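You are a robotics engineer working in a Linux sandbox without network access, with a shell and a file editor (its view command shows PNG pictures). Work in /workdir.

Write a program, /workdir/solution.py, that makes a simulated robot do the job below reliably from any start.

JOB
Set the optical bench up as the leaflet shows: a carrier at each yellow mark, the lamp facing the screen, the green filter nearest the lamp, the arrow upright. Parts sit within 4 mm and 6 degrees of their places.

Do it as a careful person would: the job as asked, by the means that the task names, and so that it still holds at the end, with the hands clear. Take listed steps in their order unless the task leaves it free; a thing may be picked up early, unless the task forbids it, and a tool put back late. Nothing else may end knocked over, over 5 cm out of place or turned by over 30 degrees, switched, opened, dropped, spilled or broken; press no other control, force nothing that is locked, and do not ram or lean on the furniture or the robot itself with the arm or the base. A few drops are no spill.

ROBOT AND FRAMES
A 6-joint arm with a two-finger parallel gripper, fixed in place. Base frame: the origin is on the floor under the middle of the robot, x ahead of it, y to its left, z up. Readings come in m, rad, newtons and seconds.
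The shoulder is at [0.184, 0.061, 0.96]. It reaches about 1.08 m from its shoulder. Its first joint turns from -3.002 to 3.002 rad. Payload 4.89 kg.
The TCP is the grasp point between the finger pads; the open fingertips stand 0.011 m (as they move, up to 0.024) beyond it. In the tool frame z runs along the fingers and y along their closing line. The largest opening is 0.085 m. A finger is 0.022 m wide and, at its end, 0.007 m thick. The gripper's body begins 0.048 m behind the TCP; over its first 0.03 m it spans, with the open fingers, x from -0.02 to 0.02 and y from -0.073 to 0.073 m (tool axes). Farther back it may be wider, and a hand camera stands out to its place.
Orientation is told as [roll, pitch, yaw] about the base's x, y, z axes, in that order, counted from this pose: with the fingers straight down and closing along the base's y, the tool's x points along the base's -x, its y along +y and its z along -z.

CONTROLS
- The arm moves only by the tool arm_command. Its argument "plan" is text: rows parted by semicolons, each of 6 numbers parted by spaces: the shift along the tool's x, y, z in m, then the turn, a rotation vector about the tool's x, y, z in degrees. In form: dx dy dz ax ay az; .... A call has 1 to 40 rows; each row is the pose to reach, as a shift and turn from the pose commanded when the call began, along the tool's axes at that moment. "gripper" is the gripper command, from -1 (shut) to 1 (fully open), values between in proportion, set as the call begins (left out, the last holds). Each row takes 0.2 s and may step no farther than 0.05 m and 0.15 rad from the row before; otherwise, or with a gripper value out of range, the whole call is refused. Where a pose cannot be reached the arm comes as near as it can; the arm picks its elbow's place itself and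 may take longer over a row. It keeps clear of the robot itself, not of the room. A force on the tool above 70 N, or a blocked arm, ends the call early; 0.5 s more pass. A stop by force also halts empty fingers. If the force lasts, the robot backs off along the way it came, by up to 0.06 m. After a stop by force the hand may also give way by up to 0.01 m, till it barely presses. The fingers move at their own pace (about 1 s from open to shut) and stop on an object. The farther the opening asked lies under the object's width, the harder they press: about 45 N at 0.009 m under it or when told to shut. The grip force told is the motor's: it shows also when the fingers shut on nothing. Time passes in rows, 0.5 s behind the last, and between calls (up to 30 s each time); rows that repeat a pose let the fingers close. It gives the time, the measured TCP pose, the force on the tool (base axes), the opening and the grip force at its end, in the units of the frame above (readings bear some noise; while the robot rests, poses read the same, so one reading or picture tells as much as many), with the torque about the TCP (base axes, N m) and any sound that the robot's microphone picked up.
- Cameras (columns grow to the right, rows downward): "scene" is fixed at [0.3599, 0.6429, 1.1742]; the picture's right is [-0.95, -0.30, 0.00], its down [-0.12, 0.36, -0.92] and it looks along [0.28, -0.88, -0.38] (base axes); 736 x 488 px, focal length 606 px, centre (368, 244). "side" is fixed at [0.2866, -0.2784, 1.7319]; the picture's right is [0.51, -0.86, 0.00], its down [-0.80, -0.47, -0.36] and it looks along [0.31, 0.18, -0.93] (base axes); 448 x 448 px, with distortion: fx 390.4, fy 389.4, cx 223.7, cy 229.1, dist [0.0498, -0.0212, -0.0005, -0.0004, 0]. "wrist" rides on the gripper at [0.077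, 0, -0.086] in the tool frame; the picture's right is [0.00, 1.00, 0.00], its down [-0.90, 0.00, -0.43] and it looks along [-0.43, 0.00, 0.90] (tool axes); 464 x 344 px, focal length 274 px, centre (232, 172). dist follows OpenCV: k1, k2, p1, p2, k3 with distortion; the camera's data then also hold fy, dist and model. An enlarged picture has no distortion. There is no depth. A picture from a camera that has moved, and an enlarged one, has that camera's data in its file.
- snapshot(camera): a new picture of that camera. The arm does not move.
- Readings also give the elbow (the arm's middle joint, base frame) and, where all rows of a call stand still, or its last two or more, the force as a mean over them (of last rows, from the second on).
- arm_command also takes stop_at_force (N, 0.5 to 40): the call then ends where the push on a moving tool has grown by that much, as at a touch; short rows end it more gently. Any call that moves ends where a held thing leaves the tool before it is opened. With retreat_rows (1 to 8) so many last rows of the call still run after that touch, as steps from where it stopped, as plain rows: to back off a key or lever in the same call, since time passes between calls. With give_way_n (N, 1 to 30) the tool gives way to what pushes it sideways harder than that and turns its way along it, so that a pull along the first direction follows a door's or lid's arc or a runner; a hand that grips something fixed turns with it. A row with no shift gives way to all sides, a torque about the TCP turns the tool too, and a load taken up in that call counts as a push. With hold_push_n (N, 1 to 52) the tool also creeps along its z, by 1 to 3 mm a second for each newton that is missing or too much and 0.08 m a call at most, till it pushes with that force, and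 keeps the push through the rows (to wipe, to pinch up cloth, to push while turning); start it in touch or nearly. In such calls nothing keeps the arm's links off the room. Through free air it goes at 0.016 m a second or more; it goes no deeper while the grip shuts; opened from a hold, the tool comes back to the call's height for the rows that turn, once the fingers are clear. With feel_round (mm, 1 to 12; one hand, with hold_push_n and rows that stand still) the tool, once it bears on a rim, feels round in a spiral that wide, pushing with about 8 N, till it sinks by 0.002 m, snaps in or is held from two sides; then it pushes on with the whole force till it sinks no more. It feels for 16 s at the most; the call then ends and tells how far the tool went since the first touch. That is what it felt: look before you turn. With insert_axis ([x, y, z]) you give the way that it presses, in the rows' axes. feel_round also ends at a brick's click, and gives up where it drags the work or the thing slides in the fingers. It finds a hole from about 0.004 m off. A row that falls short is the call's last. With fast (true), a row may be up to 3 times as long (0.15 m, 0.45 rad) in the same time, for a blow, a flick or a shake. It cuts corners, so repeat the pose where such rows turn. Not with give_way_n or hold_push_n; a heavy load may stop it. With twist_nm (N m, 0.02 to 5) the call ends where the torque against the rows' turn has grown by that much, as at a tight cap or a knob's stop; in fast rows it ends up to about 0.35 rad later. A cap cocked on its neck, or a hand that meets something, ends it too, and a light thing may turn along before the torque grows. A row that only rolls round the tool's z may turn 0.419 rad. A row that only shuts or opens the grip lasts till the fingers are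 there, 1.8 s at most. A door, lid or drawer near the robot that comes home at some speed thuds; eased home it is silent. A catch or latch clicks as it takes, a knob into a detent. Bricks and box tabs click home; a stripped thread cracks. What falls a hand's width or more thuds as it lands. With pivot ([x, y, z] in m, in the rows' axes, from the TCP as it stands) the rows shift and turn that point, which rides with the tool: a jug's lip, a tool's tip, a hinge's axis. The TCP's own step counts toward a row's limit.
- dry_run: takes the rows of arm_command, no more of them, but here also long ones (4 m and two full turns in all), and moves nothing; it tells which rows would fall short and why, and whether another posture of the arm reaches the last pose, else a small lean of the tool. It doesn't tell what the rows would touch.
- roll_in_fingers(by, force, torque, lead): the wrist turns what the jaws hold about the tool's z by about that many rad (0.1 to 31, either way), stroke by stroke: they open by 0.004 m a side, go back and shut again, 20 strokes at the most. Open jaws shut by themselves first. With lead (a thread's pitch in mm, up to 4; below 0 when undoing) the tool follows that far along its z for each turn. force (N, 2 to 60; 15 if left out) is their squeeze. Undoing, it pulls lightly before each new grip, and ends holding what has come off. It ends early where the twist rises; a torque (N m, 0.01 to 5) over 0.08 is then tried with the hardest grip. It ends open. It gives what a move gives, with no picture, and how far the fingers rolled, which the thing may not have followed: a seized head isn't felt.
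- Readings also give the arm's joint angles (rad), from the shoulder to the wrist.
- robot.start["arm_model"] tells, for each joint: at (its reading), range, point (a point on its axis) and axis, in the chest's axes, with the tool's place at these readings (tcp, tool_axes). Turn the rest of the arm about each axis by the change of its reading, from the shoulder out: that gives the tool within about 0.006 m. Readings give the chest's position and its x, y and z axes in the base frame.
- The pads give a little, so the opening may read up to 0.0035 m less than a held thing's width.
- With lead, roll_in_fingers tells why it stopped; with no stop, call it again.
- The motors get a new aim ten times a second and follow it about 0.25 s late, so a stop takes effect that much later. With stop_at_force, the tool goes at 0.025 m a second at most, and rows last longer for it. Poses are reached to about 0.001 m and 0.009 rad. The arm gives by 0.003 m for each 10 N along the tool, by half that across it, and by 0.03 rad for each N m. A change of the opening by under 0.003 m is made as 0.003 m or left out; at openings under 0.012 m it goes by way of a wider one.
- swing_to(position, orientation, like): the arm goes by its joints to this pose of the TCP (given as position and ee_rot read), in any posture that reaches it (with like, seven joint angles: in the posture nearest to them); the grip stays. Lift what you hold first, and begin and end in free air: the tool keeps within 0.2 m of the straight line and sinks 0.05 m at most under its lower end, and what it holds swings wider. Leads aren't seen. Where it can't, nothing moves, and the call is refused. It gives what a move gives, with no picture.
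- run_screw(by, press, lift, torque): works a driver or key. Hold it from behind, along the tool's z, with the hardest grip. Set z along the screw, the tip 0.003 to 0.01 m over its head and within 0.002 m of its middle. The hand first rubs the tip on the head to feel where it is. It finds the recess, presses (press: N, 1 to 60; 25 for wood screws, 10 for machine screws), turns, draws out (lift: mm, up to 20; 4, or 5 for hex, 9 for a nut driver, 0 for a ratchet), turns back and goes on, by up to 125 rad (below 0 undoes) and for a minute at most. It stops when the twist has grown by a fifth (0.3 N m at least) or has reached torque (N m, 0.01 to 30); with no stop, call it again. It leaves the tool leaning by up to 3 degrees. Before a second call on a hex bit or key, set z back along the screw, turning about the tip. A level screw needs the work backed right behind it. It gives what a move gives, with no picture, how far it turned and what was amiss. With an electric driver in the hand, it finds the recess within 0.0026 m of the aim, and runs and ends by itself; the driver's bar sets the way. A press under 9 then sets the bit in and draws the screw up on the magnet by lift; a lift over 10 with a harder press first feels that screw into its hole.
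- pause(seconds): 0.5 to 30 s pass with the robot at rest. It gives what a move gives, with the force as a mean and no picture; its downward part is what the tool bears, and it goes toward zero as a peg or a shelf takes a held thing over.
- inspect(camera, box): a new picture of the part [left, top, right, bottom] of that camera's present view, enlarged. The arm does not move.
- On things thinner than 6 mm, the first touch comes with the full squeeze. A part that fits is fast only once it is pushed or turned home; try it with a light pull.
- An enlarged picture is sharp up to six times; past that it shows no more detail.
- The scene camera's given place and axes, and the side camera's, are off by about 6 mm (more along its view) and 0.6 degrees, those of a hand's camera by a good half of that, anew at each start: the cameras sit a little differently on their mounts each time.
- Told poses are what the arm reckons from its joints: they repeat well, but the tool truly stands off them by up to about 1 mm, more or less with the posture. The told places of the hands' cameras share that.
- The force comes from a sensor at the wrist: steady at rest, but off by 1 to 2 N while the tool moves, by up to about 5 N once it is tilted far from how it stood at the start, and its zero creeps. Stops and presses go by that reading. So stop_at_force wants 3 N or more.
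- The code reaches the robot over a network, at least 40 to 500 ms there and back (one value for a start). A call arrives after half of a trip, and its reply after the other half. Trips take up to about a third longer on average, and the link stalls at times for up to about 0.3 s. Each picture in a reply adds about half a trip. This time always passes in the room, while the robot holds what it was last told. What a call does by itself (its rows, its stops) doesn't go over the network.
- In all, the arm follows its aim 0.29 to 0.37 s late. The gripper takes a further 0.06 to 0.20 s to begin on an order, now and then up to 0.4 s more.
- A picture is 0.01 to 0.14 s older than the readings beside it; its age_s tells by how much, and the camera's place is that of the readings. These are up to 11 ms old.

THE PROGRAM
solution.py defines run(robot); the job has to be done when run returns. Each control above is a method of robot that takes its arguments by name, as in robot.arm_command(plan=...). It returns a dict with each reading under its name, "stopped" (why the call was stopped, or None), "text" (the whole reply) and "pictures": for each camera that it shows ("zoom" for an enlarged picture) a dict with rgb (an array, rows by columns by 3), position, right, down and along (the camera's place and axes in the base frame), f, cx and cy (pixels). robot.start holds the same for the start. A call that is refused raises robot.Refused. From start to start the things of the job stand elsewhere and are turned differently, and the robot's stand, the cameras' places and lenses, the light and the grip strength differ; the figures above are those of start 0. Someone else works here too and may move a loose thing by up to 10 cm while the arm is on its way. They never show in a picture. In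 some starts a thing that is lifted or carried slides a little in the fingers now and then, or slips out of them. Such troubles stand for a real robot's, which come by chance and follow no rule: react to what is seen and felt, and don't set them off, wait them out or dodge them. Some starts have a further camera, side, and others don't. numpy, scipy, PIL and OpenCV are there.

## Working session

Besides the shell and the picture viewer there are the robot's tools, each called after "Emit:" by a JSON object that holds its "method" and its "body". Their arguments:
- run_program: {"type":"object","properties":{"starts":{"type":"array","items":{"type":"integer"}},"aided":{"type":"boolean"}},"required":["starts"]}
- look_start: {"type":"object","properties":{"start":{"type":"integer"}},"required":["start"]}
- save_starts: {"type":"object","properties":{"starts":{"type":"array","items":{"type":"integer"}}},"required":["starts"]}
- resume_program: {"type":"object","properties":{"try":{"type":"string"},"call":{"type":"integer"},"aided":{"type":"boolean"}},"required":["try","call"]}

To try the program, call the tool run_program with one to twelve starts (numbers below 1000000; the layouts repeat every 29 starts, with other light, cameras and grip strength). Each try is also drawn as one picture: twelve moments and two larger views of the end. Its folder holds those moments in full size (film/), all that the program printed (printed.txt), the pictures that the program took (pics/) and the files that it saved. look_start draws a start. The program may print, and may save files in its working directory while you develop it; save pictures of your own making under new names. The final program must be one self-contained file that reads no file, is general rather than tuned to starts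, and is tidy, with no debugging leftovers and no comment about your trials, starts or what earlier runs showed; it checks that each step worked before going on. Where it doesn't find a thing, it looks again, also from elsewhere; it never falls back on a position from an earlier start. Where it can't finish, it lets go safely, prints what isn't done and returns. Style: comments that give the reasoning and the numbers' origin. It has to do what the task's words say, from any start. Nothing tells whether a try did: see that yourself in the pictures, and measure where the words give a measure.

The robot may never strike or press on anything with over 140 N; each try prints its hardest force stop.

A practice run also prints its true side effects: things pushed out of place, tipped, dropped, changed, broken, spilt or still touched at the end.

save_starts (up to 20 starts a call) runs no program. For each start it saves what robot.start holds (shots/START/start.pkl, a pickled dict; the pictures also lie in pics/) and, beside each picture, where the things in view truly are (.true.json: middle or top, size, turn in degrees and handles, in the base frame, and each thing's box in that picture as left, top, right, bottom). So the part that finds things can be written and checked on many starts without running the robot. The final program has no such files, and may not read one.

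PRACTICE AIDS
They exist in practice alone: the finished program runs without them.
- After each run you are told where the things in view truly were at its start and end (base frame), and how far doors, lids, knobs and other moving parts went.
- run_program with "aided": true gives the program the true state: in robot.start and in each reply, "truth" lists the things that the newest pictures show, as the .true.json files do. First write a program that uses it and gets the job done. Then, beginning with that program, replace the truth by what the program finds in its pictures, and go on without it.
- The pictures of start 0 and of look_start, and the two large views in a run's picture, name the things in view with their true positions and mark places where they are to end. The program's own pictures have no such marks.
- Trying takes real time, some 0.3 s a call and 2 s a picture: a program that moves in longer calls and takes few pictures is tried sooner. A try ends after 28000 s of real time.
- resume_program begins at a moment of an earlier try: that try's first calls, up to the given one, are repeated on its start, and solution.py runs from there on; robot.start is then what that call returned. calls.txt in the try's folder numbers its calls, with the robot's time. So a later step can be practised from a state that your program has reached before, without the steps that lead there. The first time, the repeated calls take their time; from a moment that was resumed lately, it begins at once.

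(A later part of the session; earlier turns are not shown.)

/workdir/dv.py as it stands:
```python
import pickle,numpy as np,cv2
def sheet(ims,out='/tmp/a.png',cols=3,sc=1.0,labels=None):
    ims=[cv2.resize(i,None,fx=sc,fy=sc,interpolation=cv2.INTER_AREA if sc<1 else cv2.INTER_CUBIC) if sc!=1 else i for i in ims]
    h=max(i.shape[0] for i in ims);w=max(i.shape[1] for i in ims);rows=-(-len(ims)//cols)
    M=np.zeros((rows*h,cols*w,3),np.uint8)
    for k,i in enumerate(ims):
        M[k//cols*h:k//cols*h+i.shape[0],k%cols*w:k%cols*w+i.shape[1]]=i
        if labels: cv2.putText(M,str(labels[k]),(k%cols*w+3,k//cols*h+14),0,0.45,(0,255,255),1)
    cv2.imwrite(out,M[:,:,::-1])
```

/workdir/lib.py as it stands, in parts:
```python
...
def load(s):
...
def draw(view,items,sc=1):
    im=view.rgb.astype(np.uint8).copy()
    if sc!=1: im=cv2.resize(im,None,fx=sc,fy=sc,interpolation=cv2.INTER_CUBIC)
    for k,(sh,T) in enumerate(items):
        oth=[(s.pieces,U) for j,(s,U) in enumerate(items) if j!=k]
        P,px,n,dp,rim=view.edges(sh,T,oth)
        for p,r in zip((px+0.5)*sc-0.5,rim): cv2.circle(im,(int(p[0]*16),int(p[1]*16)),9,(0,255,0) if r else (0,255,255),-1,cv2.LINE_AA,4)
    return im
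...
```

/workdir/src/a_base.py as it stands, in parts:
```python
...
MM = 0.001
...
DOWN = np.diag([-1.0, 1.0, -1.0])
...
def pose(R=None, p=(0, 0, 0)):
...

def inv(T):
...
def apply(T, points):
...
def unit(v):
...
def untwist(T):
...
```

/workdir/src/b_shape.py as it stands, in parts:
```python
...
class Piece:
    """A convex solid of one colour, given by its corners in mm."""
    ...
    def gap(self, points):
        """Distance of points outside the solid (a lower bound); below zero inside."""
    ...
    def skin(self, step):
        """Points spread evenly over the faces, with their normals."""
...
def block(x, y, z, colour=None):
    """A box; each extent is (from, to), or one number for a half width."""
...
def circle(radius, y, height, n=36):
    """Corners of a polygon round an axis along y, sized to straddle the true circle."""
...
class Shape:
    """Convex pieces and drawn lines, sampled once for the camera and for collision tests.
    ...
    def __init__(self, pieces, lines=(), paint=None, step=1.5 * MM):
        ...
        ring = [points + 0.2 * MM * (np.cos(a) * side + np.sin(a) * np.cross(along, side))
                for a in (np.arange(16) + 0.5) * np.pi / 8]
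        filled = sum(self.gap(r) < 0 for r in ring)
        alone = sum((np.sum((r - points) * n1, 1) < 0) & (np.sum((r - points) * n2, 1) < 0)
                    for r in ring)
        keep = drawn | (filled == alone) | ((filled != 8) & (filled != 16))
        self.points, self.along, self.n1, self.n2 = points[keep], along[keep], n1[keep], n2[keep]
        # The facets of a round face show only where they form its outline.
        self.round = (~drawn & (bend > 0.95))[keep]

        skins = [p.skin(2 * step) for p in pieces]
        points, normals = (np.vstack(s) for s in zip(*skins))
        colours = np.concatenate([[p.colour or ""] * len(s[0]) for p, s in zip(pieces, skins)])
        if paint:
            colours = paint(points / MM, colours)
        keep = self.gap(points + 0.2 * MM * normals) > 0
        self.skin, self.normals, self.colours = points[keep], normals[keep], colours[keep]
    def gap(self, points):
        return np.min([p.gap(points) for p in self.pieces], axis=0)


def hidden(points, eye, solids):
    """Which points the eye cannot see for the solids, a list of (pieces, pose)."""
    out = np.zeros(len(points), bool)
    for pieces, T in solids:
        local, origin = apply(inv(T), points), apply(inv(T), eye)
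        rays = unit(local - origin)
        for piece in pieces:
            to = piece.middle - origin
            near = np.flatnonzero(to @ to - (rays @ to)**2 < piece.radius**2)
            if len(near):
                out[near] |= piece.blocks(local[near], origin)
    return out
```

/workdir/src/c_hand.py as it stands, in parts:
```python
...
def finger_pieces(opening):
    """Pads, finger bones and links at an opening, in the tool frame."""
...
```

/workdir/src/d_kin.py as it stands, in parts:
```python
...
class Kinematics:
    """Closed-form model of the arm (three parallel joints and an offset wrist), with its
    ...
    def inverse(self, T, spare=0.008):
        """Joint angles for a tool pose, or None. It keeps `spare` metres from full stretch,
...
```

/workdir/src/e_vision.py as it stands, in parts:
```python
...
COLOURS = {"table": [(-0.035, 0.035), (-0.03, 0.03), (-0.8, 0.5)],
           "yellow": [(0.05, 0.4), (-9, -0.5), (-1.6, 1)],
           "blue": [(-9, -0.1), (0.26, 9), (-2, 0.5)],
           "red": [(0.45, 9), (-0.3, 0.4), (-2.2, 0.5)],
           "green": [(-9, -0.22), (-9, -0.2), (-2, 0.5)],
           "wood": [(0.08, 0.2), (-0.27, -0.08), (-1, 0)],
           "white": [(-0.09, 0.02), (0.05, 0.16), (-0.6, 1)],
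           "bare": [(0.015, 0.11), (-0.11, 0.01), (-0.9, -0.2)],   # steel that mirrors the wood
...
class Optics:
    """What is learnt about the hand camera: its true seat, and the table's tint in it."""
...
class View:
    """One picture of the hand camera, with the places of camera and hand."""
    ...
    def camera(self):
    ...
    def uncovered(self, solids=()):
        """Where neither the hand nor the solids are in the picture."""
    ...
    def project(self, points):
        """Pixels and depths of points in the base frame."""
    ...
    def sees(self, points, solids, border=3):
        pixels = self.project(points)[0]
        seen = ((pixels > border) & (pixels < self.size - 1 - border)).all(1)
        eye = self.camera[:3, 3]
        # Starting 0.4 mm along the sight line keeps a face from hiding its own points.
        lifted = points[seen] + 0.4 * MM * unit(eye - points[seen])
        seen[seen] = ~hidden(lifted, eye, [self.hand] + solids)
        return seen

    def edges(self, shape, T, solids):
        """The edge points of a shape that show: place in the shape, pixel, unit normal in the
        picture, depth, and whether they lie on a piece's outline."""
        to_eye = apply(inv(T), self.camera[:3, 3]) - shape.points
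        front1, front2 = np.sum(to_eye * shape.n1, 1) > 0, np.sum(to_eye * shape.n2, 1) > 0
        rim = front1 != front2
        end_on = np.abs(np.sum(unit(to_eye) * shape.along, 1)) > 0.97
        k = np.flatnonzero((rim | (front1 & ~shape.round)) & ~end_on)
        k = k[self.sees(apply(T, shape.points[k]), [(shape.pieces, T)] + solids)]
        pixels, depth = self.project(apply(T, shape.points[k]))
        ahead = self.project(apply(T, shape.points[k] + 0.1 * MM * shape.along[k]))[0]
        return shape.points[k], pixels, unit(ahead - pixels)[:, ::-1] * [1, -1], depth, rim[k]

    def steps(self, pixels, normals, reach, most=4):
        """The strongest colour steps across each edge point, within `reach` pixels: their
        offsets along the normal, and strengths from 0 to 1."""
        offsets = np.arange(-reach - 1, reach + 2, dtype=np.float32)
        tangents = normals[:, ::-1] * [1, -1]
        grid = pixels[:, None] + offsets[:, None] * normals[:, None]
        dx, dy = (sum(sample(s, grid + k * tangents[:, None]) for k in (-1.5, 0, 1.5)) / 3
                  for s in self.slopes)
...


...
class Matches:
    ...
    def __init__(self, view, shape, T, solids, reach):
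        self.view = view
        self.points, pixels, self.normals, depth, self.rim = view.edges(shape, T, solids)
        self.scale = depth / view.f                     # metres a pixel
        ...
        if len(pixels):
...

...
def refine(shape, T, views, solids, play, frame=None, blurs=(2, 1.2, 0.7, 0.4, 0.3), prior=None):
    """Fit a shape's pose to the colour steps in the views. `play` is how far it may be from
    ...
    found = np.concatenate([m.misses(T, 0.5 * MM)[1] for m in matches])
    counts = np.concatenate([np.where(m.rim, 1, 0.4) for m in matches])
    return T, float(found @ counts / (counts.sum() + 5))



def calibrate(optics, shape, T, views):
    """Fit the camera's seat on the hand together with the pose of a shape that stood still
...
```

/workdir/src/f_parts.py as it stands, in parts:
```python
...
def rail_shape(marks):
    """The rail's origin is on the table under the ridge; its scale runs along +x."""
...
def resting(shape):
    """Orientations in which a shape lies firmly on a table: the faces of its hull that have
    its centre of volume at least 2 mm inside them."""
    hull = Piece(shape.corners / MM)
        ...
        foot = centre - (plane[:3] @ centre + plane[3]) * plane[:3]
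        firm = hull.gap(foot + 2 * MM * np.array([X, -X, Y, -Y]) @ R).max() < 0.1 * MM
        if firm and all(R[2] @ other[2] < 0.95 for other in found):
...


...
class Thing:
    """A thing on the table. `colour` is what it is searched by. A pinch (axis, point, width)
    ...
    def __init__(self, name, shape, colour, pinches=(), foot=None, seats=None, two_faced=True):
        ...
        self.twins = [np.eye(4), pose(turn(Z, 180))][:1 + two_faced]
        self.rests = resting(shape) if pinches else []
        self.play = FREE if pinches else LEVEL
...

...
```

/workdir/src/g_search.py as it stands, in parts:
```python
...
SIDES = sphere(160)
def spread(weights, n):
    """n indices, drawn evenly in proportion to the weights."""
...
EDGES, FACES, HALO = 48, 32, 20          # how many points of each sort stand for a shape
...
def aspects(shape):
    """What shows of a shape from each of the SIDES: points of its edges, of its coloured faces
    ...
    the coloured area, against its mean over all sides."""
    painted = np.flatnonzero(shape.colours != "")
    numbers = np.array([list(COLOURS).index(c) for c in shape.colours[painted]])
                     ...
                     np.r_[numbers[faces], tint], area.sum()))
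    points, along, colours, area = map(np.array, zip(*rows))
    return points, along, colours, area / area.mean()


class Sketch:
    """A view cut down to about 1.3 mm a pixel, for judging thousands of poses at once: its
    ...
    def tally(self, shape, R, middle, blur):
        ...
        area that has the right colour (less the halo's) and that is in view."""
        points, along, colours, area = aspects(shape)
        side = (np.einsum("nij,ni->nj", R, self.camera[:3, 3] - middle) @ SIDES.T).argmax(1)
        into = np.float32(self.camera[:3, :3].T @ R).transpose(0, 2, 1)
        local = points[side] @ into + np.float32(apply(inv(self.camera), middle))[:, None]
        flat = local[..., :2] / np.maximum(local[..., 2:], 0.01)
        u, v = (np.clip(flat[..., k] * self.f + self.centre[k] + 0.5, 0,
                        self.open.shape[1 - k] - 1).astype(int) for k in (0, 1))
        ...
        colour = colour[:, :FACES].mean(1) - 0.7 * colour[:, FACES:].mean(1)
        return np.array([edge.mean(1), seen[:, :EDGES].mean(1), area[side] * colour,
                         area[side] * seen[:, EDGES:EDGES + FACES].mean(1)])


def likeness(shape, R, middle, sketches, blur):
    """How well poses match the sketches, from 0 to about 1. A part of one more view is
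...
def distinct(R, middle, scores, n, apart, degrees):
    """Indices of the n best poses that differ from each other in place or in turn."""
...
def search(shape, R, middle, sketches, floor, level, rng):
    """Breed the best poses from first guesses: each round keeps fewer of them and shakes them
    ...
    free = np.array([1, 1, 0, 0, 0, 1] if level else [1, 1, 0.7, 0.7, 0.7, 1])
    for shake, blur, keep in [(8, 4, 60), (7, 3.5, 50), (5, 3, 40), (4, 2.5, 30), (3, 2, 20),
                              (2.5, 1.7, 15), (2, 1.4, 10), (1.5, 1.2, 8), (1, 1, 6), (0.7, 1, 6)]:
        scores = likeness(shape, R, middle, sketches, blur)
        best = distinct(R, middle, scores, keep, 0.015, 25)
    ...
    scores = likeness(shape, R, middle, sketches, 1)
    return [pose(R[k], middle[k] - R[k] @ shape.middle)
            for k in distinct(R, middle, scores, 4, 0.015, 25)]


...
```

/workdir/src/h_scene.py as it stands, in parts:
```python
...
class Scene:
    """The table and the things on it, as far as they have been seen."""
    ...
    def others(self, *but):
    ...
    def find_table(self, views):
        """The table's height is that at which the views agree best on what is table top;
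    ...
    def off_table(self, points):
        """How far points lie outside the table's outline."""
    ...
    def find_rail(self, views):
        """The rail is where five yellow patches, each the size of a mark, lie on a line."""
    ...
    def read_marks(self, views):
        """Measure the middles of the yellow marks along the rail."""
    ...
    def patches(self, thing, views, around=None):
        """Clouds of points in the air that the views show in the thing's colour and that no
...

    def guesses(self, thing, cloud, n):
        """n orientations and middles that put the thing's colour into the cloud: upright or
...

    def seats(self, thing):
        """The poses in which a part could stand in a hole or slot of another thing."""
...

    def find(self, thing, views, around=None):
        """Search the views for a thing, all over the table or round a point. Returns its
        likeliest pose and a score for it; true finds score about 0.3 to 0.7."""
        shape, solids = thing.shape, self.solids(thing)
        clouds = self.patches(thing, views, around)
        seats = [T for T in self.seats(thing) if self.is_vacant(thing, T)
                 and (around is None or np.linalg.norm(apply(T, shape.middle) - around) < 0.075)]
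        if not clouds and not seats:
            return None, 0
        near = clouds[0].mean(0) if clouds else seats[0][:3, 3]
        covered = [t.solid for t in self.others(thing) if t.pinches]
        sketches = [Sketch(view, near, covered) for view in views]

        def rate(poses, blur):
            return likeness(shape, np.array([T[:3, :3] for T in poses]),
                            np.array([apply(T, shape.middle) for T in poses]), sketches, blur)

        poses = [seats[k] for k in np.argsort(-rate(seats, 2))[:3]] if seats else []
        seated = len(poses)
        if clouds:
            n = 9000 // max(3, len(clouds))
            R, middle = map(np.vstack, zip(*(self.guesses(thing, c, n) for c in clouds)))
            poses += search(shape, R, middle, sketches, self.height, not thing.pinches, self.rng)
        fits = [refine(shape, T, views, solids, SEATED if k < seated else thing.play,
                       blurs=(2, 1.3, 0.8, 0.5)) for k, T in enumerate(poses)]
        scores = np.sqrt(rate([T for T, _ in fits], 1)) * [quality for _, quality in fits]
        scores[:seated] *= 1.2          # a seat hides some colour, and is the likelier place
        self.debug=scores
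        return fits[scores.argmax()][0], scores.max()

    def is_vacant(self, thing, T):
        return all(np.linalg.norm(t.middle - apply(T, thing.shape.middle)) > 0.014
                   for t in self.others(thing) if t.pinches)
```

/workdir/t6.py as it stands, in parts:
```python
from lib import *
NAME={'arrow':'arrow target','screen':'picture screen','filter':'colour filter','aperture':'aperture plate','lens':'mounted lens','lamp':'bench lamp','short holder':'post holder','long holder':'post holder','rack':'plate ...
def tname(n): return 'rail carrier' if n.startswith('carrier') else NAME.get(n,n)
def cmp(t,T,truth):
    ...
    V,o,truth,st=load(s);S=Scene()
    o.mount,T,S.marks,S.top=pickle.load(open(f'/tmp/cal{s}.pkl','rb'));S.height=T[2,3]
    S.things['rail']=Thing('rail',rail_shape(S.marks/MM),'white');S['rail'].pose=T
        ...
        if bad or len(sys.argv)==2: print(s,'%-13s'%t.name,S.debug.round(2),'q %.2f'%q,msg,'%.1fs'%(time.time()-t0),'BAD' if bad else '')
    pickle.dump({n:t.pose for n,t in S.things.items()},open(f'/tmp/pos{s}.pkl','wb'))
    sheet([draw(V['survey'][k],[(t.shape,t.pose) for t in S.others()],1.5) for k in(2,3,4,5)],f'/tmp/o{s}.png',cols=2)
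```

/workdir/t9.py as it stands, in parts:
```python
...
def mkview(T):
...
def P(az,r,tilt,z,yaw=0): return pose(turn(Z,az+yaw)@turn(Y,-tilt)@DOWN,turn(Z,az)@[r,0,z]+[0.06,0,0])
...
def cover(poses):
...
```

```bash
cd /workdir; python3 - <<'E'
src=open('t9.py').read().split("cover([P(az,r,t,1.10)")[0]
exec(src)
base=mkview(P(0,.4,0,1.1));M=cv2.erode(base.uncovered(),np.ones((31,31)))
def ev(poses):
    D=[]
    for T in poses:
        if K.inverse(T,0.02) is None: return -1,None
        base.told=T@CAMERA;px,dp=base.project(pts[ok]);u,w=np.clip(px+.5,0,base.size-1).astype(int).T
        d=base.told[:3,3]-pts[ok];seen=(M[w,u]>0)&(np.linalg.norm(d,axis=1)<0.65)
        D.append(unit(d)*seen[:,None])
    D=np.array(D);n=(np.abs(D).sum(2)>0).sum(0);dots=np.einsum('apk,bpk->abp',D,D);dots[dots==0]=1
    ang=np.degrees(np.arccos(np.clip(dots.min((0,1)),-1,1)))
    sc=np.minimum(n,4)/4*np.minimum(ang,40)/40
    return np.mean(np.sqrt(sc))+np.percentile(sc,2),(np.percentile(n,[0,2,10,50]),np.percentile(ang,[0,2,10,50]).round())
rng=np.random.default_rng(0)
for ns in[(5,7),(6,8),(4,5,6)]:
    def mk(p): return [P(az,r,t,z) for (r,t,z,a0,a1),n in zip(p,ns) for az in np.linspace(a0,a1,n)]
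    p=np.array([[r,10,1.14,25,-48] for r in np.linspace(.38,.7,len(ns))]);b,inf=ev(mk(p))
    for it in range(1200):
        q=p+rng.normal(size=p.shape)*[.03,5,.02,4,4]*(rng.random(p.shape)<.3);q[:,2]=np.clip(q[:,2],1.1,1.18);q[:,0]=np.maximum(q[:,0],.36)
        s,i=ev(mk(q))
        if s>b: b,p,inf=s,q,i
    print(ns,round(b,3),inf,p.round(2).tolist())
E
```

```text
(5, 7) 1.012 (array([1., 2., 2., 4.]), array([ 0., 14., 19., 36.])) [[0.44, -1.47, 1.17, 40.37, -49.37], [0.76, 0.24, 1.18, 30.97, -48.91]]
(6, 8) 1.257 (array([1., 2., 3., 4.]), array([ 0., 27., 29., 44.])) [[0.47, -8.75, 1.18, 41.91, -60.14], [0.77, -3.75, 1.14, 25.42, -57.8]]
(4, 5, 6) 1.388 (array([0., 2., 3., 4.]), array([ 0., 25., 28., 45.])) [[0.62, -29.0, 1.15, 56.1, -58.71], [0.67, -14.12, 1.18, 29.07, -52.84], [0.79, 3.68, 1.16, 41.37, -61.71]]
```

```bash
cd /workdir; python3 - <<'E'
s=open('src/g_search.py').read()
s=s.replace('''        points, along, colours, area = aspects(shape)
        side =''','''        points, along, colours, area = aspects(shape)
        tallies = np.zeros((4, len(R)))
        ahead = apply(inv(self.camera), middle)
        k = (np.abs(ahead[:, :2]) - shape.radius < ahead[:, 2:] * self.centre_span).all(1)
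        R, middle, ahead = R[k], middle[k], ahead[k]
        side =''').replace("np.float32(apply(inv(self.camera), middle))[:, None]","np.float32(ahead)[:, None]")
s=s.replace('''        return np.array([edge.mean(1), seen[:, :EDGES].mean(1), area[side] * colour,
                         area[side] * seen[:, EDGES:EDGES + FACES].mean(1)])''','''        tallies[:, k] = [edge.mean(1), seen[:, :EDGES].mean(1), area[side] * colour,
                         area[side] * seen[:, EDGES:EDGES + FACES].mean(1)]
        return tallies''')
s=s.replace('''        ahead = apply(inv(self.camera), middle)
        k = (np.abs(ahead[:, :2]) - shape.radius < ahead[:, 2:] * self.centre_span).all(1)
''','''        ahead = apply(inv(self.camera), middle)
        margin = shape.radius * self.f
        pixels = ahead[:, :2] * self.f + ahead[:, 2:] * self.centre       # times their depth
        k = ((pixels > -margin) & (pixels < ahead[:, 2:] * self.open.shape[::-1] + margin)).all(1)
''')
a=s.index("    for shake, blur, keep in");b=s.index("        scores = likeness(shape, R, middle, sketches, blur)")
s=s[:a]+'''    for shake, blur, keep in [(7, 4, 60), (5, 3, 50), (4, 2.5, 30), (3, 2, 20), (2, 1.5, 12),
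                              (1.5, 1.2, 8), (1, 1, 6)]:
'''+s[b:]
s=s.replace('''    return [pose(R[k], middle[k] - R[k] @ shape.middle)
            for k in distinct(R, middle, scores, 4, 0.015, 25)]''','''    best = distinct(R, middle, scores, 3, 0.015, 25)
    return R[best], middle[best]''')
open('src/g_search.py','w').write(s)
s=open('src/h_scene.py').read()
a=s.index("    def guesses(");b=s.index("    def seats(")
s=s[:a]+'''    def guesses(self, thing, clouds, at_rest):
        """Orientations and middles that put the thing's colour into the clouds: at rest on
        the table, or else in any orientation and up to 30 mm above it."""
        shape, rng, n = thing.shape, self.rng, 1000
        painted = shape.skin[(shape.colours == thing.colour) & (shape.skin[:, 2] < 0.09)]
        anchor, corners = painted.mean(0) - shape.middle, shape.corners - shape.middle
        for cloud in clouds:
            R = Rotation.random(n, rng).as_matrix()
            if at_rest:
                R = Rotation.from_euler("z", rng.random((n, 1)) * 2 * np.pi).as_matrix()
                R = R @ rng.choice(thing.rests, n)
            heights = self.height - (R[:, 2] @ corners.T).min(1) + R[:, 2] @ anchor
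            heights += 0 if at_rest else 0.03 * rng.random(n)**2
            # A cloud is drawn out towards the cameras, so only its slice at that height counts.
            near = np.exp(-0.5 * ((heights[:, None] - cloud[::3, 2]) / 0.008)**2) + 1e-12
            centres = near @ cloud[::3] / near.sum(1, keepdims=True)
            some = cloud[::3][(near * rng.random(near.shape)).argmax(1)]
            places = centres + (some - centres) * rng.random((n, 1))**2
            yield R, np.c_[places[:, :2], heights] - R @ anchor

'''+s[b:]
a=s.index("        if clouds:\n            n =");b=s.index("        fits = [")
s=s[:a]+'''        bred = []
        for at_rest in (True, False)[:bool(clouds) * (1 + bool(thing.pinches))]:
            R, middle = map(np.vstack, zip(*bred, *self.guesses(thing, clouds, at_rest)))
            bred.append(search(shape, R, middle, sketches, self.height, at_rest, self.rng))
        poses += [pose(R, middle - R @ shape.middle) for best in bred for R, middle in zip(*best)]
'''+s[b:]
open('src/h_scene.py','w').write(s)
s=open('src/f_parts.py').read()
s=s.replace("self.rests = resting(shape) if pinches else []","self.rests = np.array(resting(shape) if pinches else [np.eye(3)])")
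s=s.replace("firm = hull.gap(foot + 2 * MM * np.array([X, -X, Y, -Y]) @ R).max() < 0.1 * MM","firm = hull.gap(foot + 3.5 * MM * np.array([X, -X, Y, -Y]) @ R).max() < 0.1 * MM").replace("at least 2 mm inside","at least 3.5 mm inside")
open('src/f_parts.py','w').write(s)
E
python3 t6.py 0
```

```text
0 leaflet       [0.45 0.2  0.18] q 0.45 no truth 1.9s 
0 rack          [0.37 0.28 0.18] q 0.37 no truth 1.3s 
0 long holder   [0.45 0.45 0.29] q 0.45 e 280.7  12.8   0.6 tilt    0/0 dyaw   -1 1.1s 
0 short holder  [0.46 0.43 0.25] q 0.46 e   1.4   0.4   0.5 tilt    0/0 dyaw    0 1.0s 
0 arrow         [0.41 0.03 0.06 0.14 0.1  0.12 0.06 0.13 0.16] q 0.41 e   0.8   0.4   0.6 tilt    0/2 dyaw    0 2.2s 
0 screen        [0.27 0.11 0.03 0.29 0.29 0.27 0.43 0.33 0.19] q 0.43 e -152.1   0.4 -19.9 tilt   88/2 dyaw  -86 3.8s BAD
0 filter        [0.6  0.04 0.03 0.09 0.09 0.05 0.47 0.46 0.44] q 0.60 e   2.1  -0.0   0.7 tilt    1/2 dyaw    0 2.6s 
0 aperture      [0.27 0.06 0.03 0.04 0.05 0.04 0.22 0.18 0.18] q 0.27 e   1.3  -0.1   0.5 tilt    0/2 dyaw    0 3.6s 
0 single frame  [0.41 0.   0.02 0.06 0.09 0.06 0.16 0.36 0.35] q 0.41 e   1.2   0.8   0.1 tilt    0/0 dyaw   -0 2.2s 
0 lens          [0.38 0.01 0.01 0.09 0.08 0.09 0.16 0.22 0.17] q 0.38 e   1.8   1.1   1.1 tilt    1/0 dyaw    1 2.9s 
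0 double frame  [0.01 0.01 0.   0.4  0.38 0.25 0.4  0.39 0.22] q 0.40 e   0.6   0.1   0.5 tilt   90/90 dyaw    1 4.2s 
0 lamp          [0.02 0.01 0.01 0.46 0.37 0.14 0.46 0.34 0.39] q 0.46 e   1.6  -0.2  -0.3 tilt   74/74 dyaw   -3 3.6s 
0 wide frame    [0.44 0.   0.01 0.18 0.1  0.13 0.37 0.22 0.43] q 0.44 e   1.2   1.0   0.1 tilt    0/0 dyaw    1 3.7s 
0 carrier 1     [0.22 0.18 0.21 0.19 0.14 0.22] q 0.22 e   0.6   0.1   0.2 tilt    1/0 dyaw   83 3.1s BAD
0 carrier 2     [0.22 0.21 0.21 0.07 0.22 0.13] q 0.22 e  -1.3  -3.2  -5.8 tilt  111/0 dyaw    9 2.6s BAD
0 carrier 3     [0.2  0.28 0.21 0.28 0.2  0.08] q 0.28 e   1.4   0.1  -0.4 tilt    2/0 dyaw   -0 2.5s 
0 carrier 4     [0.16 0.22 0.22 0.18 0.15 0.14] q 0.22 e  -0.2   0.2   0.4 tilt    4/0 dyaw   89 1.9s BAD
0 carrier 5     [0.16 0.04 0.04 0.16 0.04 0.05] q 0.16 e  -0.3  -1.5   0.1 tilt    5/0 dyaw  -90 2.3s BAD
```

```bash
cd /workdir; python3 - <<'E'
s=open('src/e_vision.py').read()
a=s.index("    def edges(self, shape");b=s.index("    def steps(")
s=s[:a]+'''    def edges(self, shape, T, solids):
        """The edge points of a shape that show: place in the shape, pixel, unit normal in the
        picture, depth, and how sure each is to stand out."""
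        k, sure = shape.showing(apply(inv(T), self.camera[:3, 3]))
        seen = self.sees(apply(T, shape.points[k]), solids)
        k, sure = k[seen], sure[seen]
        pixels, depth = self.project(apply(T, shape.points[k]))
        ahead = self.project(apply(T, shape.points[k] + 0.1 * MM * shape.along[k]))[0]
        return shape.points[k], pixels, unit(ahead - pixels)[:, ::-1] * [1, -1], depth, sure

'''+s[b:]
s=s.replace("depth, self.rim = view","depth, self.sure = view").replace("counts = np.concatenate([np.where(m.rim, 1, 0.4) for m in matches])","counts = np.concatenate([m.sure for m in matches])")
open('src/e_vision.py','w').write(s)
s=open('src/b_shape.py').read()
s=s.replace('''        return np.min([p.gap(points) for p in self.pieces], axis=0)
''','''        return np.min([p.gap(points) for p in self.pieces], axis=0)

    def outward(self, k, to_eye):
        """For edge points on the outline, the way out of the shape as the eye sees it."""
        across = np.cross(self.along[k], to_eye)
        return unit(across * np.sum(across * (self.n1[k] + self.n2[k]), 1, keepdims=True))

    def showing(self, eye):
        """Which edge points show from an eye in the shape's frame, and how sure each is to
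        stand out: 1 against the background, 0.5 if drawn, 0.2 between faces of the shape."""
        own = [(self.pieces, np.eye(4))]
        to_eye = unit(eye - self.points)
        front1, front2 = np.sum(to_eye * self.n1, 1) > 0, np.sum(to_eye * self.n2, 1) > 0
        end_on = np.abs(np.sum(to_eye * self.along, 1)) > 0.97
        k = np.flatnonzero(((front1 != front2) | (front1 & ~self.round)) & ~end_on)
        # Starting 0.4 mm along the sight line keeps a face from hiding its own points.
        k = k[~hidden(self.points[k] + 0.4 * MM * to_eye[k], eye, own)]
        sure = np.where(self.drawn[k], 0.5, 0.2)
        rim = (front1 != front2)[k]
        beside = self.points[k[rim]] + 0.7 * MM * self.outward(k[rim], to_eye[k[rim]])
        sure[rim] = np.where(hidden(eye + 3 * (beside - eye), eye, own), 0.2, 1)
        return k, sure
''').replace('''        self.round = (~drawn & (bend > 0.95))[keep]''','''        self.round, self.drawn = (~drawn & (bend > 0.95))[keep], drawn[keep]''')
open('src/b_shape.py','w').write(s)
s=open('src/e_vision.py').read()
s=s.replace('''        # Starting 0.4 mm along the sight line keeps a face from hiding its own points.
''','')
open('src/e_vision.py','w').write(s)
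s=open('src/g_search.py').read()
a=s.index("    painted = np.flatnonzero");b=s.index("    points, along, colours, area = map")
s=s[:a]+'''    painted = shape.colours != ""
    numbers = np.array([list(COLOURS).index(c) if c else 0 for c in shape.colours])
    nearest = KDTree(shape.skin).query(shape.points)[1]
    own, rows = [(shape.pieces, np.eye(4))], []
    for side in SIDES:
        eye = shape.middle + 2 * side
        k, sure = shape.showing(eye)
        length = np.linalg.norm(np.cross(shape.along[k], side), axis=1)
        edges = k[spread(sure * length, EDGES)]
        area = np.maximum(shape.normals @ side, 0) * painted
        area[area > 0] *= ~hidden(shape.skin[area > 0] + 0.4 * MM * side, eye, own)
        faces = spread(area, FACES)
        beside = shape.points[k] + 4 * MM * shape.outward(k, side)
        clear = (sure == 1) & painted[nearest[k]] & ~hidden(beside - side, eye, own)
        halo = spread(length * clear, HALO)
        points = np.vstack([shape.points[edges], shape.skin[faces], beside[halo]])
        rows.append((np.float32(points - shape.middle), np.float32(shape.along[edges]),
                     numbers[np.r_[faces, nearest[k[halo]]]], area.sum()))
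'''+s[b:]
open('src/g_search.py','w').write(s)
s=open('src/h_scene.py').read()
a=s.index("    def find(self, thing");b=s.index("    def is_vacant")
s=s[:a]+'''    def find(self, thing, views, around=None):
        """Search the views for a thing, all over the table or round a point. Returns its
        likeliest pose and a score for it; true finds score about 0.3 to 0.7."""
        shape, solids = thing.shape, self.solids(thing)
        near = np.array([0.7, 0, self.height]) if around is None else around
        covered = [t.solid for t in self.others(thing) if t.pinches]
        sketches = [Sketch(view, near, covered) for view in views]

        def rate(poses, blur):
            return likeness(shape, np.array([T[:3, :3] for T in poses]),
                            np.array([apply(T, shape.middle) for T in poses]), sketches, blur)

        def judged(T, play, favour):
            T, quality = refine(shape, T, views, solids, play, blurs=(2, 1.3, 0.8, 0.5))
            return T, favour * quality * np.sqrt(rate([T], 1)[0])

        # A seat hides some of a part's colour, and is where it most likely is.
        seats = [T for T in self.seats(thing) if self.is_vacant(thing, T)
                 and (around is None or np.linalg.norm(apply(T, shape.middle) - around) < 0.075)]
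        found = [(None, 0)]
        if seats:
            found += [judged(seats[k], SEATED, 1.3) for k in np.argsort(-rate(seats, 2))[:3]]
        clouds = self.patches(thing, views, around) if max(s for _, s in found) < 0.4 else []
        bred = []
        for at_rest in (True, False)[:bool(clouds) * (1 + bool(thing.pinches))]:
            R, middle = map(np.vstack, zip(*bred, *self.guesses(thing, clouds, at_rest)))
            bred.append(search(shape, R, middle, sketches, self.height, at_rest, self.rng))
            poses = [pose(R, middle - R @ shape.middle) for R, middle in zip(*bred[-1])]
            found += [judged(T, thing.play, 1 if at_rest else 0.9)
                      for T in poses if not self.overlaps(thing, T)]
        self.debug=np.array([s for _,s in found])
        return max(found, key=lambda fit: fit[1])

    def overlaps(self, thing, T):
        """Whether over a third of a thing would lie inside or just on others in this pose."""
        points = apply(T, thing.shape.skin[::5])
        return any(np.mean(t.shape.gap(apply(inv(t.pose), points)) < 0) > 0.35
                   for t in self.others(thing))

'''+s[b:]
open('src/h_scene.py','w').write(s)
s=open('lib.py').read().replace("if r else","if r==1 else")
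open('lib.py','w').write(s)
E
python3 t6.py 0; (python3 t6.py 30 2 33 6 41 >/tmp/l1 & python3 t6.py 15 46 23 55 27 48 > /tmp/l2; wait; cat /tmp/l1 /tmp/l2 | cut -c1-175)
```

```text
0 leaflet       [0.   0.44 0.16 0.13] q 0.44 no truth 2.5s 
0 rack          [0.   0.38 0.18 0.26] q 0.38 no truth 1.7s 
0 long holder   [0.   0.45 0.42 0.3 ] q 0.45 e 280.7  12.8   0.6 tilt    0/0 dyaw   -1 1.2s 
0 short holder  [0.   0.48 0.46 0.29] q 0.48 e   1.4   0.4   0.5 tilt    0/0 dyaw    0 1.1s 
0 arrow         [0.   0.49 0.01 0.04] q 0.49 e   0.8   0.4   0.6 tilt    0/2 dyaw    0 0.6s 
0 screen        [0.   0.28 0.11 0.04 0.31 0.3  0.3  0.2  0.12 0.21] q 0.31 e -162.9  46.7 -28.9 tilt   86/2 dyaw    3 2.9s BAD
0 filter        [0.   0.65 0.04 0.03] q 0.65 e   2.1  -0.0   0.7 tilt    1/2 dyaw    0 0.5s 
0 aperture      [0.   0.3  0.06 0.04 0.02 0.15 0.16 0.17] q 0.30 e   1.3  -0.1   0.5 tilt    0/2 dyaw    0 2.2s 
0 single frame  [0.   0.57 0.   0.02] q 0.57 e   1.2   0.8   0.1 tilt    0/0 dyaw   -0 0.9s 
0 lens          [0.   0.49 0.02 0.01] q 0.49 e   1.8   1.1   1.1 tilt    1/0 dyaw    1 0.9s 
0 double frame  [0.   0.01 0.01 0.   0.45 0.43 0.3  0.41 0.39 0.27] q 0.45 e   0.7   0.1   0.4 tilt   90/90 dyaw    1 3.4s 
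0 lamp          [0.   0.01 0.01 0.01 0.47 0.38 0.28 0.4  0.42 0.34] q 0.47 e   1.6  -0.2  -0.3 tilt   74/74 dyaw   -4 2.6s 
0 wide frame    [0.   0.62 0.   0.01] q 0.62 e   1.2   1.0   0.1 tilt    0/0 dyaw    1 0.9s 
0 carrier 1     [0.   0.39 0.38 0.42 0.35 0.35 0.38] q 0.42 e   1.8   0.1  -0.7 tilt    1/0 dyaw    0 2.3s 
0 carrier 2     [0.   0.39 0.38 0.4  0.35 0.36 0.35] q 0.40 e   1.6  -0.2  -0.4 tilt    1/0 dyaw   -1 2.1s 
0 carrier 3     [0.   0.38 0.38 0.24 0.35 0.35 0.22] q 0.38 e   0.6  -0.0   0.5 tilt    1/0 dyaw    0 2.0s 
0 carrier 4     [0.   0.37 0.22 0.37 0.35 0.19 0.33] q 0.37 e   1.5  -0.1  -0.7 tilt    1/0 dyaw    0 1.8s 
0 carrier 5     [0.   0.4  0.37 0.19 0.36 0.33 0.17] q 0.40 e   2.0  -0.8  -1.7 tilt    2/0 dyaw    0 1.9s 
30 screen        [0.   0.24 0.1  0.04 0.32 0.29 0.31 0.3  0.24] q 0.32 e -166.7  24.6 -27.5 tilt   88/2 dyaw    8 4.1s BAD
30 lamp          [0.   0.01 0.01 0.01 0.48 0.4  0.21 0.43 0.35 0.41] q 0.48 e  -0.7  -1.2  -7.2 tilt   77/99 dyaw   -6 4.1s BAD
30 carrier 5     [0.   0.22 0.2  0.2  0.17 0.18 0.17] q 0.22 e   0.6   0.8   1.2 tilt    6/0 dyaw   89 3.5s BAD
2 screen        [0.   0.29 0.13 0.04 0.5  0.5  0.54] q 0.54 e -132.8 281.1 -31.9 tilt   89/2 dyaw  -10 3.4s BAD
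2 carrier 4     [0.   0.05 0.04 0.03 0.08 0.08 0.04] q 0.08 e 286.0 694.9  16.5 tilt  107/0 dyaw   13 3.9s BAD
2 carrier 5     [0.   0.05 0.05 0.16 0.06 0.05 0.13] q 0.16 e   2.0  -3.5  -1.6 tilt  105/0 dyaw    4 2.7s BAD
33 screen        [0.   0.23 0.09 0.03 0.29 0.29 0.27 0.21 0.25 0.19] q 0.29 e -132.3  59.6 -29.5 tilt   84/2 dyaw   -7 3.9s BAD
6 screen        [0.   0.3  0.13 0.04 0.21 0.34 0.3  0.27 0.27 0.21] q 0.34 e 125.2 -10.0 -25.5 tilt   93/2 dyaw   -4 5.9s BAD
41 screen        [0.   0.32 0.12 0.03 0.25 0.26 0.11 0.41] q 0.41 e 128.5 263.0  -1.9 tilt   39/2 dyaw  -13 5.4s BAD
15 screen        [0.   0.26 0.09 0.04 0.34 0.33 0.15 0.11] q 0.34 e -173.9  23.0 -28.6 tilt   86/2 dyaw   11 3.0s BAD
46 long holder   [0.   0.23 0.25 0.2 ] q 0.25 e   4.8 -35.0  -0.4 tilt    0/0 dyaw   -0 1.5s BAD
46 short holder  [0.   0.26] q 0.26 e 222.7 -15.1  -0.4 tilt    0/0 dyaw   -8 1.6s BAD
46 single frame  [0.   0.03 0.01 0.01 0.08 0.03 0.05 0.21 0.22 0.06] q 0.22 e 229.6 -684.6 -23.6 tilt   84/0 dyaw   75 3.3s BAD
46 lens          [0.   0.12 0.02 0.01 0.12 0.11 0.11 0.12 0.09 0.11] q 0.12 e -147.9 -92.1 -17.4 tilt  128/0 dyaw   24 3.6s BAD
46 double frame  [0.   0.03 0.01 0.01 0.1  0.09 0.07 0.21 0.11 0.15] q 0.21 e 176.8 -306.5  14.6 tilt   63/90 dyaw   86 4.3s BAD
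46 lamp          [0.   0.02 0.02 0.01 0.04 0.01 0.   0.03 0.04 0.04] q 0.04 e  58.8 -371.2  49.6 tilt  149/99 dyaw   -8 5.1s BAD
23 screen        [0.   0.2  0.08 0.02 0.29 0.22 0.31 0.17 0.14] q 0.31 e 131.8  99.8 -29.1 tilt   91/2 dyaw    0 3.4s BAD
23 lamp          [0.   0.07 0.05 0.05 0.3  0.32 0.2  0.26 0.31 0.26] q 0.32 e  41.2   7.9 -13.6 tilt   71/101 dyaw   -0 4.8s BAD
55 lamp          [0.   0.1  0.04 0.08 0.36 0.34 0.23 0.3  0.29 0.33] q 0.36 e   0.4   0.7  -7.7 tilt   79/99 dyaw  -24 3.6s BAD
48 screen        [0.   0.2  0.1  0.02 0.32 0.35 0.27 0.16 0.13 0.15] q 0.35 e -166.1  20.4 -26.2 tilt   86/2 dyaw   13 2.7s BAD
```

```bash
cd /workdir; python3 - <<'E'
s=open('src/h_scene.py').read()
s=s.replace('''        covered = [t.solid for t in self.others(thing) if t.pinches]
''','''        # Other parts may hide this one, and what others show of its colour is no evidence.
        covered = [([p for p in t.shape.pieces if t.pinches or p.colour == thing.colour], t.pose)
                   for t in self.others(thing)]
''')
open('src/h_scene.py','w').write(s)
s=open('src/e_vision.py').read()
s=s.replace('"white": [(-0.09, 0.02), (0.05, 0.16)','"white": [(-0.09, 0.025), (0.04, 0.16)')
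open('src/e_vision.py','w').write(s)
E
cat > t10.py <<'E'
from lib import *
from t6 import cmp
for s in map(int,sys.argv[1:]):
    V,o,truth,st=load(s);S=Scene()
    o.mount,T,S.marks,S.top=pickle.load(open(f'/tmp/cal{s}.pkl','rb'));S.height=T[2,3]
    S.things['rail']=Thing('rail',rail_shape(S.marks/MM),'white');S['rail'].pose=T
    for n,P in pickle.load(open(f'/tmp/pos{s}.pkl','rb')).items():
        if n not in('screen','lamp','double frame','rail') and s!=46: S[n].pose=P
    for n,tag,tn in[('double frame','double','double frame'),('lamp','lamp','bench lamp')]:
        t=S[n];c=np.array([x for x in truth if x['name']==tn][0]['centre']);t0=time.time()
        if tag not in V: continue
        T,q=S.find(t,V[tag],c+[.01,-.01,0]);dt=time.time()-t0
        T,q2=refine(t.shape,T,V[tag],S.solids(t),FREE,blurs=(.7,.4,.3))
        each=[untwist(inv(v.camera)@refine(t.shape,T,[v],S.solids(t),(1,1,1,.01,.01,.01),blurs=(.5,.3,.3))[0]@inv(T)@v.camera) for v in V[tag]]
        each=[(v.camera[:3,:3].T@(apply(refine(t.shape,T,[v],S.solids(t),(1,1,1,.01,.01,.01),blurs=(.5,.3,.3))[0],t.shape.middle)-apply(T,t.shape.middle))*1000).round(1).tolist() for v in V[tag]]
        print(s,n,'%.2f %.2f'%(q,q2),cmp(t,T,truth)[0],each,'%.1fs'%dt)
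E
(python3 t10.py 30 2 33 6 41 0 >/tmp/l1 & python3 t10.py 15 46 23 55 27 48 > /tmp/l2; wait; cat /tmp/l1 /tmp/l2 | cut -c1-175)
```

```text
30 double frame 0.65 0.81 e  -0.8  -0.8   0.7 tilt   90/90 dyaw   -0 [[-0.0, 0.0, -0.2], [-0.0, 0.1, -0.3]] 1.2s
30 lamp 0.53 0.71 e  -0.7  -1.7  -5.4 tilt   82/99 dyaw  -24 [[-0.1, 0.1, 0.4], [-0.0, -0.2, 0.3], [0.0, 0.2, -0.2]] 1.4s
2 double frame 0.66 0.83 e   0.3   1.0  -0.2 tilt   90/90 dyaw   -1 [[-0.0, 0.0, -0.1], [-0.0, 0.1, -0.4]] 1.3s
2 lamp 0.63 0.75 e  -0.3   1.4  -0.3 tilt   74/74 dyaw    0 [[-0.1, -0.0, -0.3], [0.0, -0.2, 0.1], [-0.1, 0.3, -0.5]] 1.9s
33 double frame 0.55 0.81 e  -1.8   0.3   1.2 tilt   31/31 dyaw    0 [[-0.1, -0.1, 0.4], [-0.0, 0.0, 0.0]] 1.9s
33 lamp 0.66 0.81 e  -1.6  -0.1   0.8 tilt   74/74 dyaw    0 [[0.1, -0.1, 0.1], [-0.0, 0.0, 0.1], [-0.1, 0.1, -0.0]] 1.8s
6 double frame 0.60 0.79 e   0.6   0.3   1.1 tilt   90/90 dyaw    0 [[-0.1, -0.1, 0.6], [-0.1, -0.1, 0.6]] 1.2s
6 lamp 0.83 0.79 e   0.1   0.7   0.7 tilt    3/3 dyaw   -0 [[0.1, -0.1, 0.5], [-0.2, -0.2, 0.3], [-0.1, 0.1, 0.3]] 0.8s
41 double frame 0.68 0.84 e  -1.2  -1.1   0.9 tilt   90/90 dyaw    0 [[-0.1, -0.1, 0.1], [-0.0, -0.0, 0.4]] 1.2s
41 lamp 0.70 0.83 e  -1.2  -1.3   0.9 tilt   74/74 dyaw   -0 [[-0.0, -0.1, 0.2], [-0.1, -0.1, 0.0], [-0.1, 0.1, 0.3]] 1.4s
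0 double frame 0.63 0.78 e   0.6   0.3   0.3 tilt   90/90 dyaw    0 [[0.1, 0.1, 0.0], [0.1, 0.0, -0.2]] 1.7s
0 lamp 0.61 0.76 e   0.8   0.1   0.4 tilt   74/74 dyaw   -0 [[-0.1, 0.0, 0.9], [0.1, -0.1, 0.1], [0.1, -0.0, -0.0]] 1.5s
15 double frame 0.67 0.83 e   1.2  -0.9   0.4 tilt   90/90 dyaw   -0 [[-0.1, -0.1, 0.1], [-0.1, 0.1, -0.1]] 1.3s
15 lamp 0.61 0.78 e   1.6  -0.6   0.7 tilt   81/81 dyaw   -1 [[-0.1, -0.1, 0.4], [0.1, -0.1, 0.3], [0.1, 0.1, -0.2]] 1.6sTraceback (most recent call last):
  File "/workdir/t10.py", line 13, in <module>
    T,q2=refine(t.shape,T,V[tag],S.solids(t),FREE,blurs=(.7,.4,.3))
         ~~~~~~^^^^^^^^^^^^^^^^^^^^^^^^^^^^^^^^^^^^^^^^^^^^^^^^^^^^
  File "src/e_vision.py", line 176, in refine
    frame = pose(p=apply(prior, shape.middle)) if frame is None else frame
                   ~~~~~^^^^^^^^^^^^^^^^^^^^^
  File "src/a_base.py", line 31, in apply
    return points @ T[:3, :3].T + T[:3, 3]
                    ~^^^^^^^^
TypeError: 'NoneType' object is not subscriptable
```

```bash
cd /workdir; python3 - <<'E'
from lib import *
V,o,truth,st=load(46);print({k:len(v) for k,v in V.items()});print([t for t in truth if t['name'] in('double frame','bench lamp')])
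ims=[v.rgb.astype(np.uint8) for v in V['double']+V['lamp']]
V,o,truth,st=load(30);ims+=[v.rgb.astype(np.uint8) for v in V['lamp']]
V,o,truth,st=load(33);ims+=[v.rgb.astype(np.uint8) for v in V['double']+V['rail'][:2]]
sheet(ims,cols=4,sc=.7)
E
```

```text
{'survey': 8, 'rail': 5, 'double': 2, 'lamp': 3}
[{'name': 'bench lamp', 'centre': [0.817, 0.026, 0.765], 'size': [0.045, 0.062, 0.088], 'yaw': -179.0, 'tilt': 99, 'foot_top_z': [0.735, 0.795]}, {'name': 'double frame', 'centre': [0.444, 0.108, 0.754], 'size': [0.059, 0.028, 0.078], 'yaw': -40.0, 'tilt': 90, 'foot_top_z': [0.74, 0.768]}]
```

View /tmp/a.png

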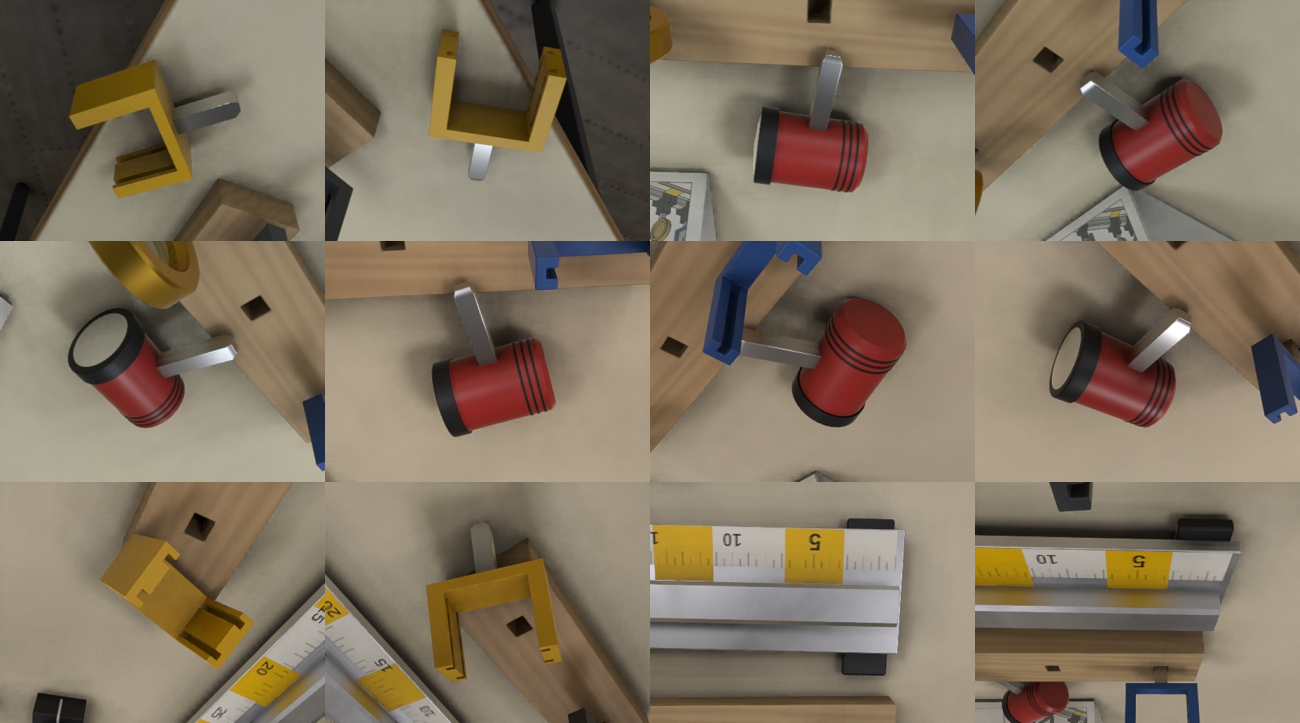

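```bash
cd /workdir; python3 - <<'E'
from lib import *
V,o,truth,st=load(46);S=Scene();S.find_table(V['survey']);print(S.off_table(np.array([[.444,.108],[.7,-.3],[.9,.2]])))
V,o,truth,st=load(33);S=Scene();S.find_table(V['survey']);S.find_rail(V['survey']);r=S['rail']
c=np.array([t for t in truth if t['name']=='bench rail'][0]['centre'])
e=lambda:((apply(r.pose,np.array([0,-.004,.017]))-c)*1000).round(1)
print(e())
for k in range(3):
    r.pose=calibrate(o,r.shape,r.pose,V['survey']+V['rail']);S.read_marks(V['survey']);print(e(),S.marks*1000,untwist(o.mount)*1000)
E
```

```text
[ 0.0417 -0.204   0.2977]
[-10.1   6.1  10.2]
[-4.4  1.5 -0.4] [-196.25 -116.    -36.75   32.5   182.5 ] [-3.9244  0.0253  6.1251  0.2332  3.5667 -1.0784]
[-1.6 -0.4  1.1] [-199.75 -119.5   -39.75   30.5   180.5 ] [-0.301   2.9664  6.4498 -0.4076 -0.2433 -1.4551]
[-1.6 -0.2  1.2] [-199.75 -119.5   -39.75   30.5   180.25] [-0.464   3.1213  6.1835  0.036   0.5472 -1.7238]
```

```bash
cd /workdir; cat >> src/c_hand.py <<'E'


@functools.lru_cache(maxsize=None)
def hand_shape(opening_mm):
    """The whole hand: fingers, palm, body, wrist, the camera on its stalk, and a cable box."""
    def column(radius, low, high):
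        return Piece([(x, y, z) for x, _, y in circle(radius, 0, 0, 12) for z in (low, high)])

    body = [block(20, 40, (-78, -48)), column(42, -150, -72), column(52, -330, -135),
            block((65, 108), 19, (-122, -76)), block((35, 70), 8, (-145, -105)),
            block((-64, -35), 26, (-125, -72))]
    return Shape(finger_pieces(opening_mm * MM) + body, step=4 * MM)
E
python3 - <<'E'
from lib import *
ims=[]
for s in range(29):
    st=pickle.load(open(f'shots/{s}/start.pkl','rb'));T=pose(Rotation.from_euler('xyz',st['ee_rot']).as_matrix()@DOWN,st['position'])
    w=st['pictures']['wrist'];C=inv(T)@pose(np.column_stack([w[k] for k in('right','down','along')]),w['position'])
    if s%4==0:print(s,(C[:3,3]*1000).round(1),C[:3,2],w['f'],w['rgb'].shape,st['position'],st['ee_rot'],Kinematics(st).hand.round(3),Kinematics(st).link.round(3))
    for cam in ['scene','side']:
        if s not in(0,1,2,3,4,5,7,9) or cam not in st['pictures'] or len(ims)>=8: continue
        p=st['pictures'][cam];v=View(p,0.085,Optics());v.hand=([],np.eye(4))
        c=v.project(apply(T,np.array([[0,0,-.1]])))[0][0].astype(int)
        if (c<20).any() or (c>v.size-20).any(): continue
        im=draw(v,[(hand_shape(85),T)],2);im=cv2.copyMakeBorder(im,300,300,300,300,0)
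        ims.append(im[2*c[1]+100:2*c[1]+500,2*c[0]+130:2*c[0]+470])
sheet(ims,cols=4)
E
```

```text
0 [ 76.1   0.4 -86.9] [-0.4294 -0.0001  0.9031] 274.4 (344, 464, 3) [0.3472, -0.2803, 0.988] [0.0, 0.0, 0.002] 0.242 0.1
4 [ 76.7  -1.4 -86.8] [-0.4314  0.0004  0.9022] 274.4 (344, 464, 3) [0.2794, -0.424, 1.0366] [0.0, 0.0, 0.0] 0.242 0.1
8 [ 75.2  -0.3 -87. ] [-0.4294  0.0004  0.9031] 274.4 (344, 464, 3) [0.3251, -0.3046, 0.9985] [0.001, 0.0, 0.0] 0.242 0.1
12 [ 76.1  -1.5 -86.7] [-0.4302  0.0002  0.9028] 274.4 (344, 464, 3) [0.5297, -0.2064, 1.0621] [-0.002, 0.0, 0.004] 0.242 0.1
16 [ 76.3   1.  -86.5] [-0.4293 -0.0015  0.9032] 274.4 (344, 464, 3) [0.2827, -0.412, 1.0779] [0.0, 0.0, 0.0] 0.242 0.1
20 [ 78.   -0.4 -86.6] [-0.43    0.0015  0.9027] 274.4 (344, 464, 3) [0.4977, -0.0604, 1.054] [-0.005, 0.002, 0.003] 0.242 0.1
24 [ 76.5   1.1 -86.5] [-0.4309 -0.0003  0.9024] 274.4 (344, 464, 3) [0.5043, 0.2847, 1.0246] [0.0, 0.0, 0.0] 0.242 0.1
28 [ 76.2  -1.1 -86.7] [-0.4302 -0.0011  0.9028] 274.4 (344, 464, 3) [0.472, 0.2676, 1.0354] [0.0, 0.0, 0.0] 0.242 0.1
```

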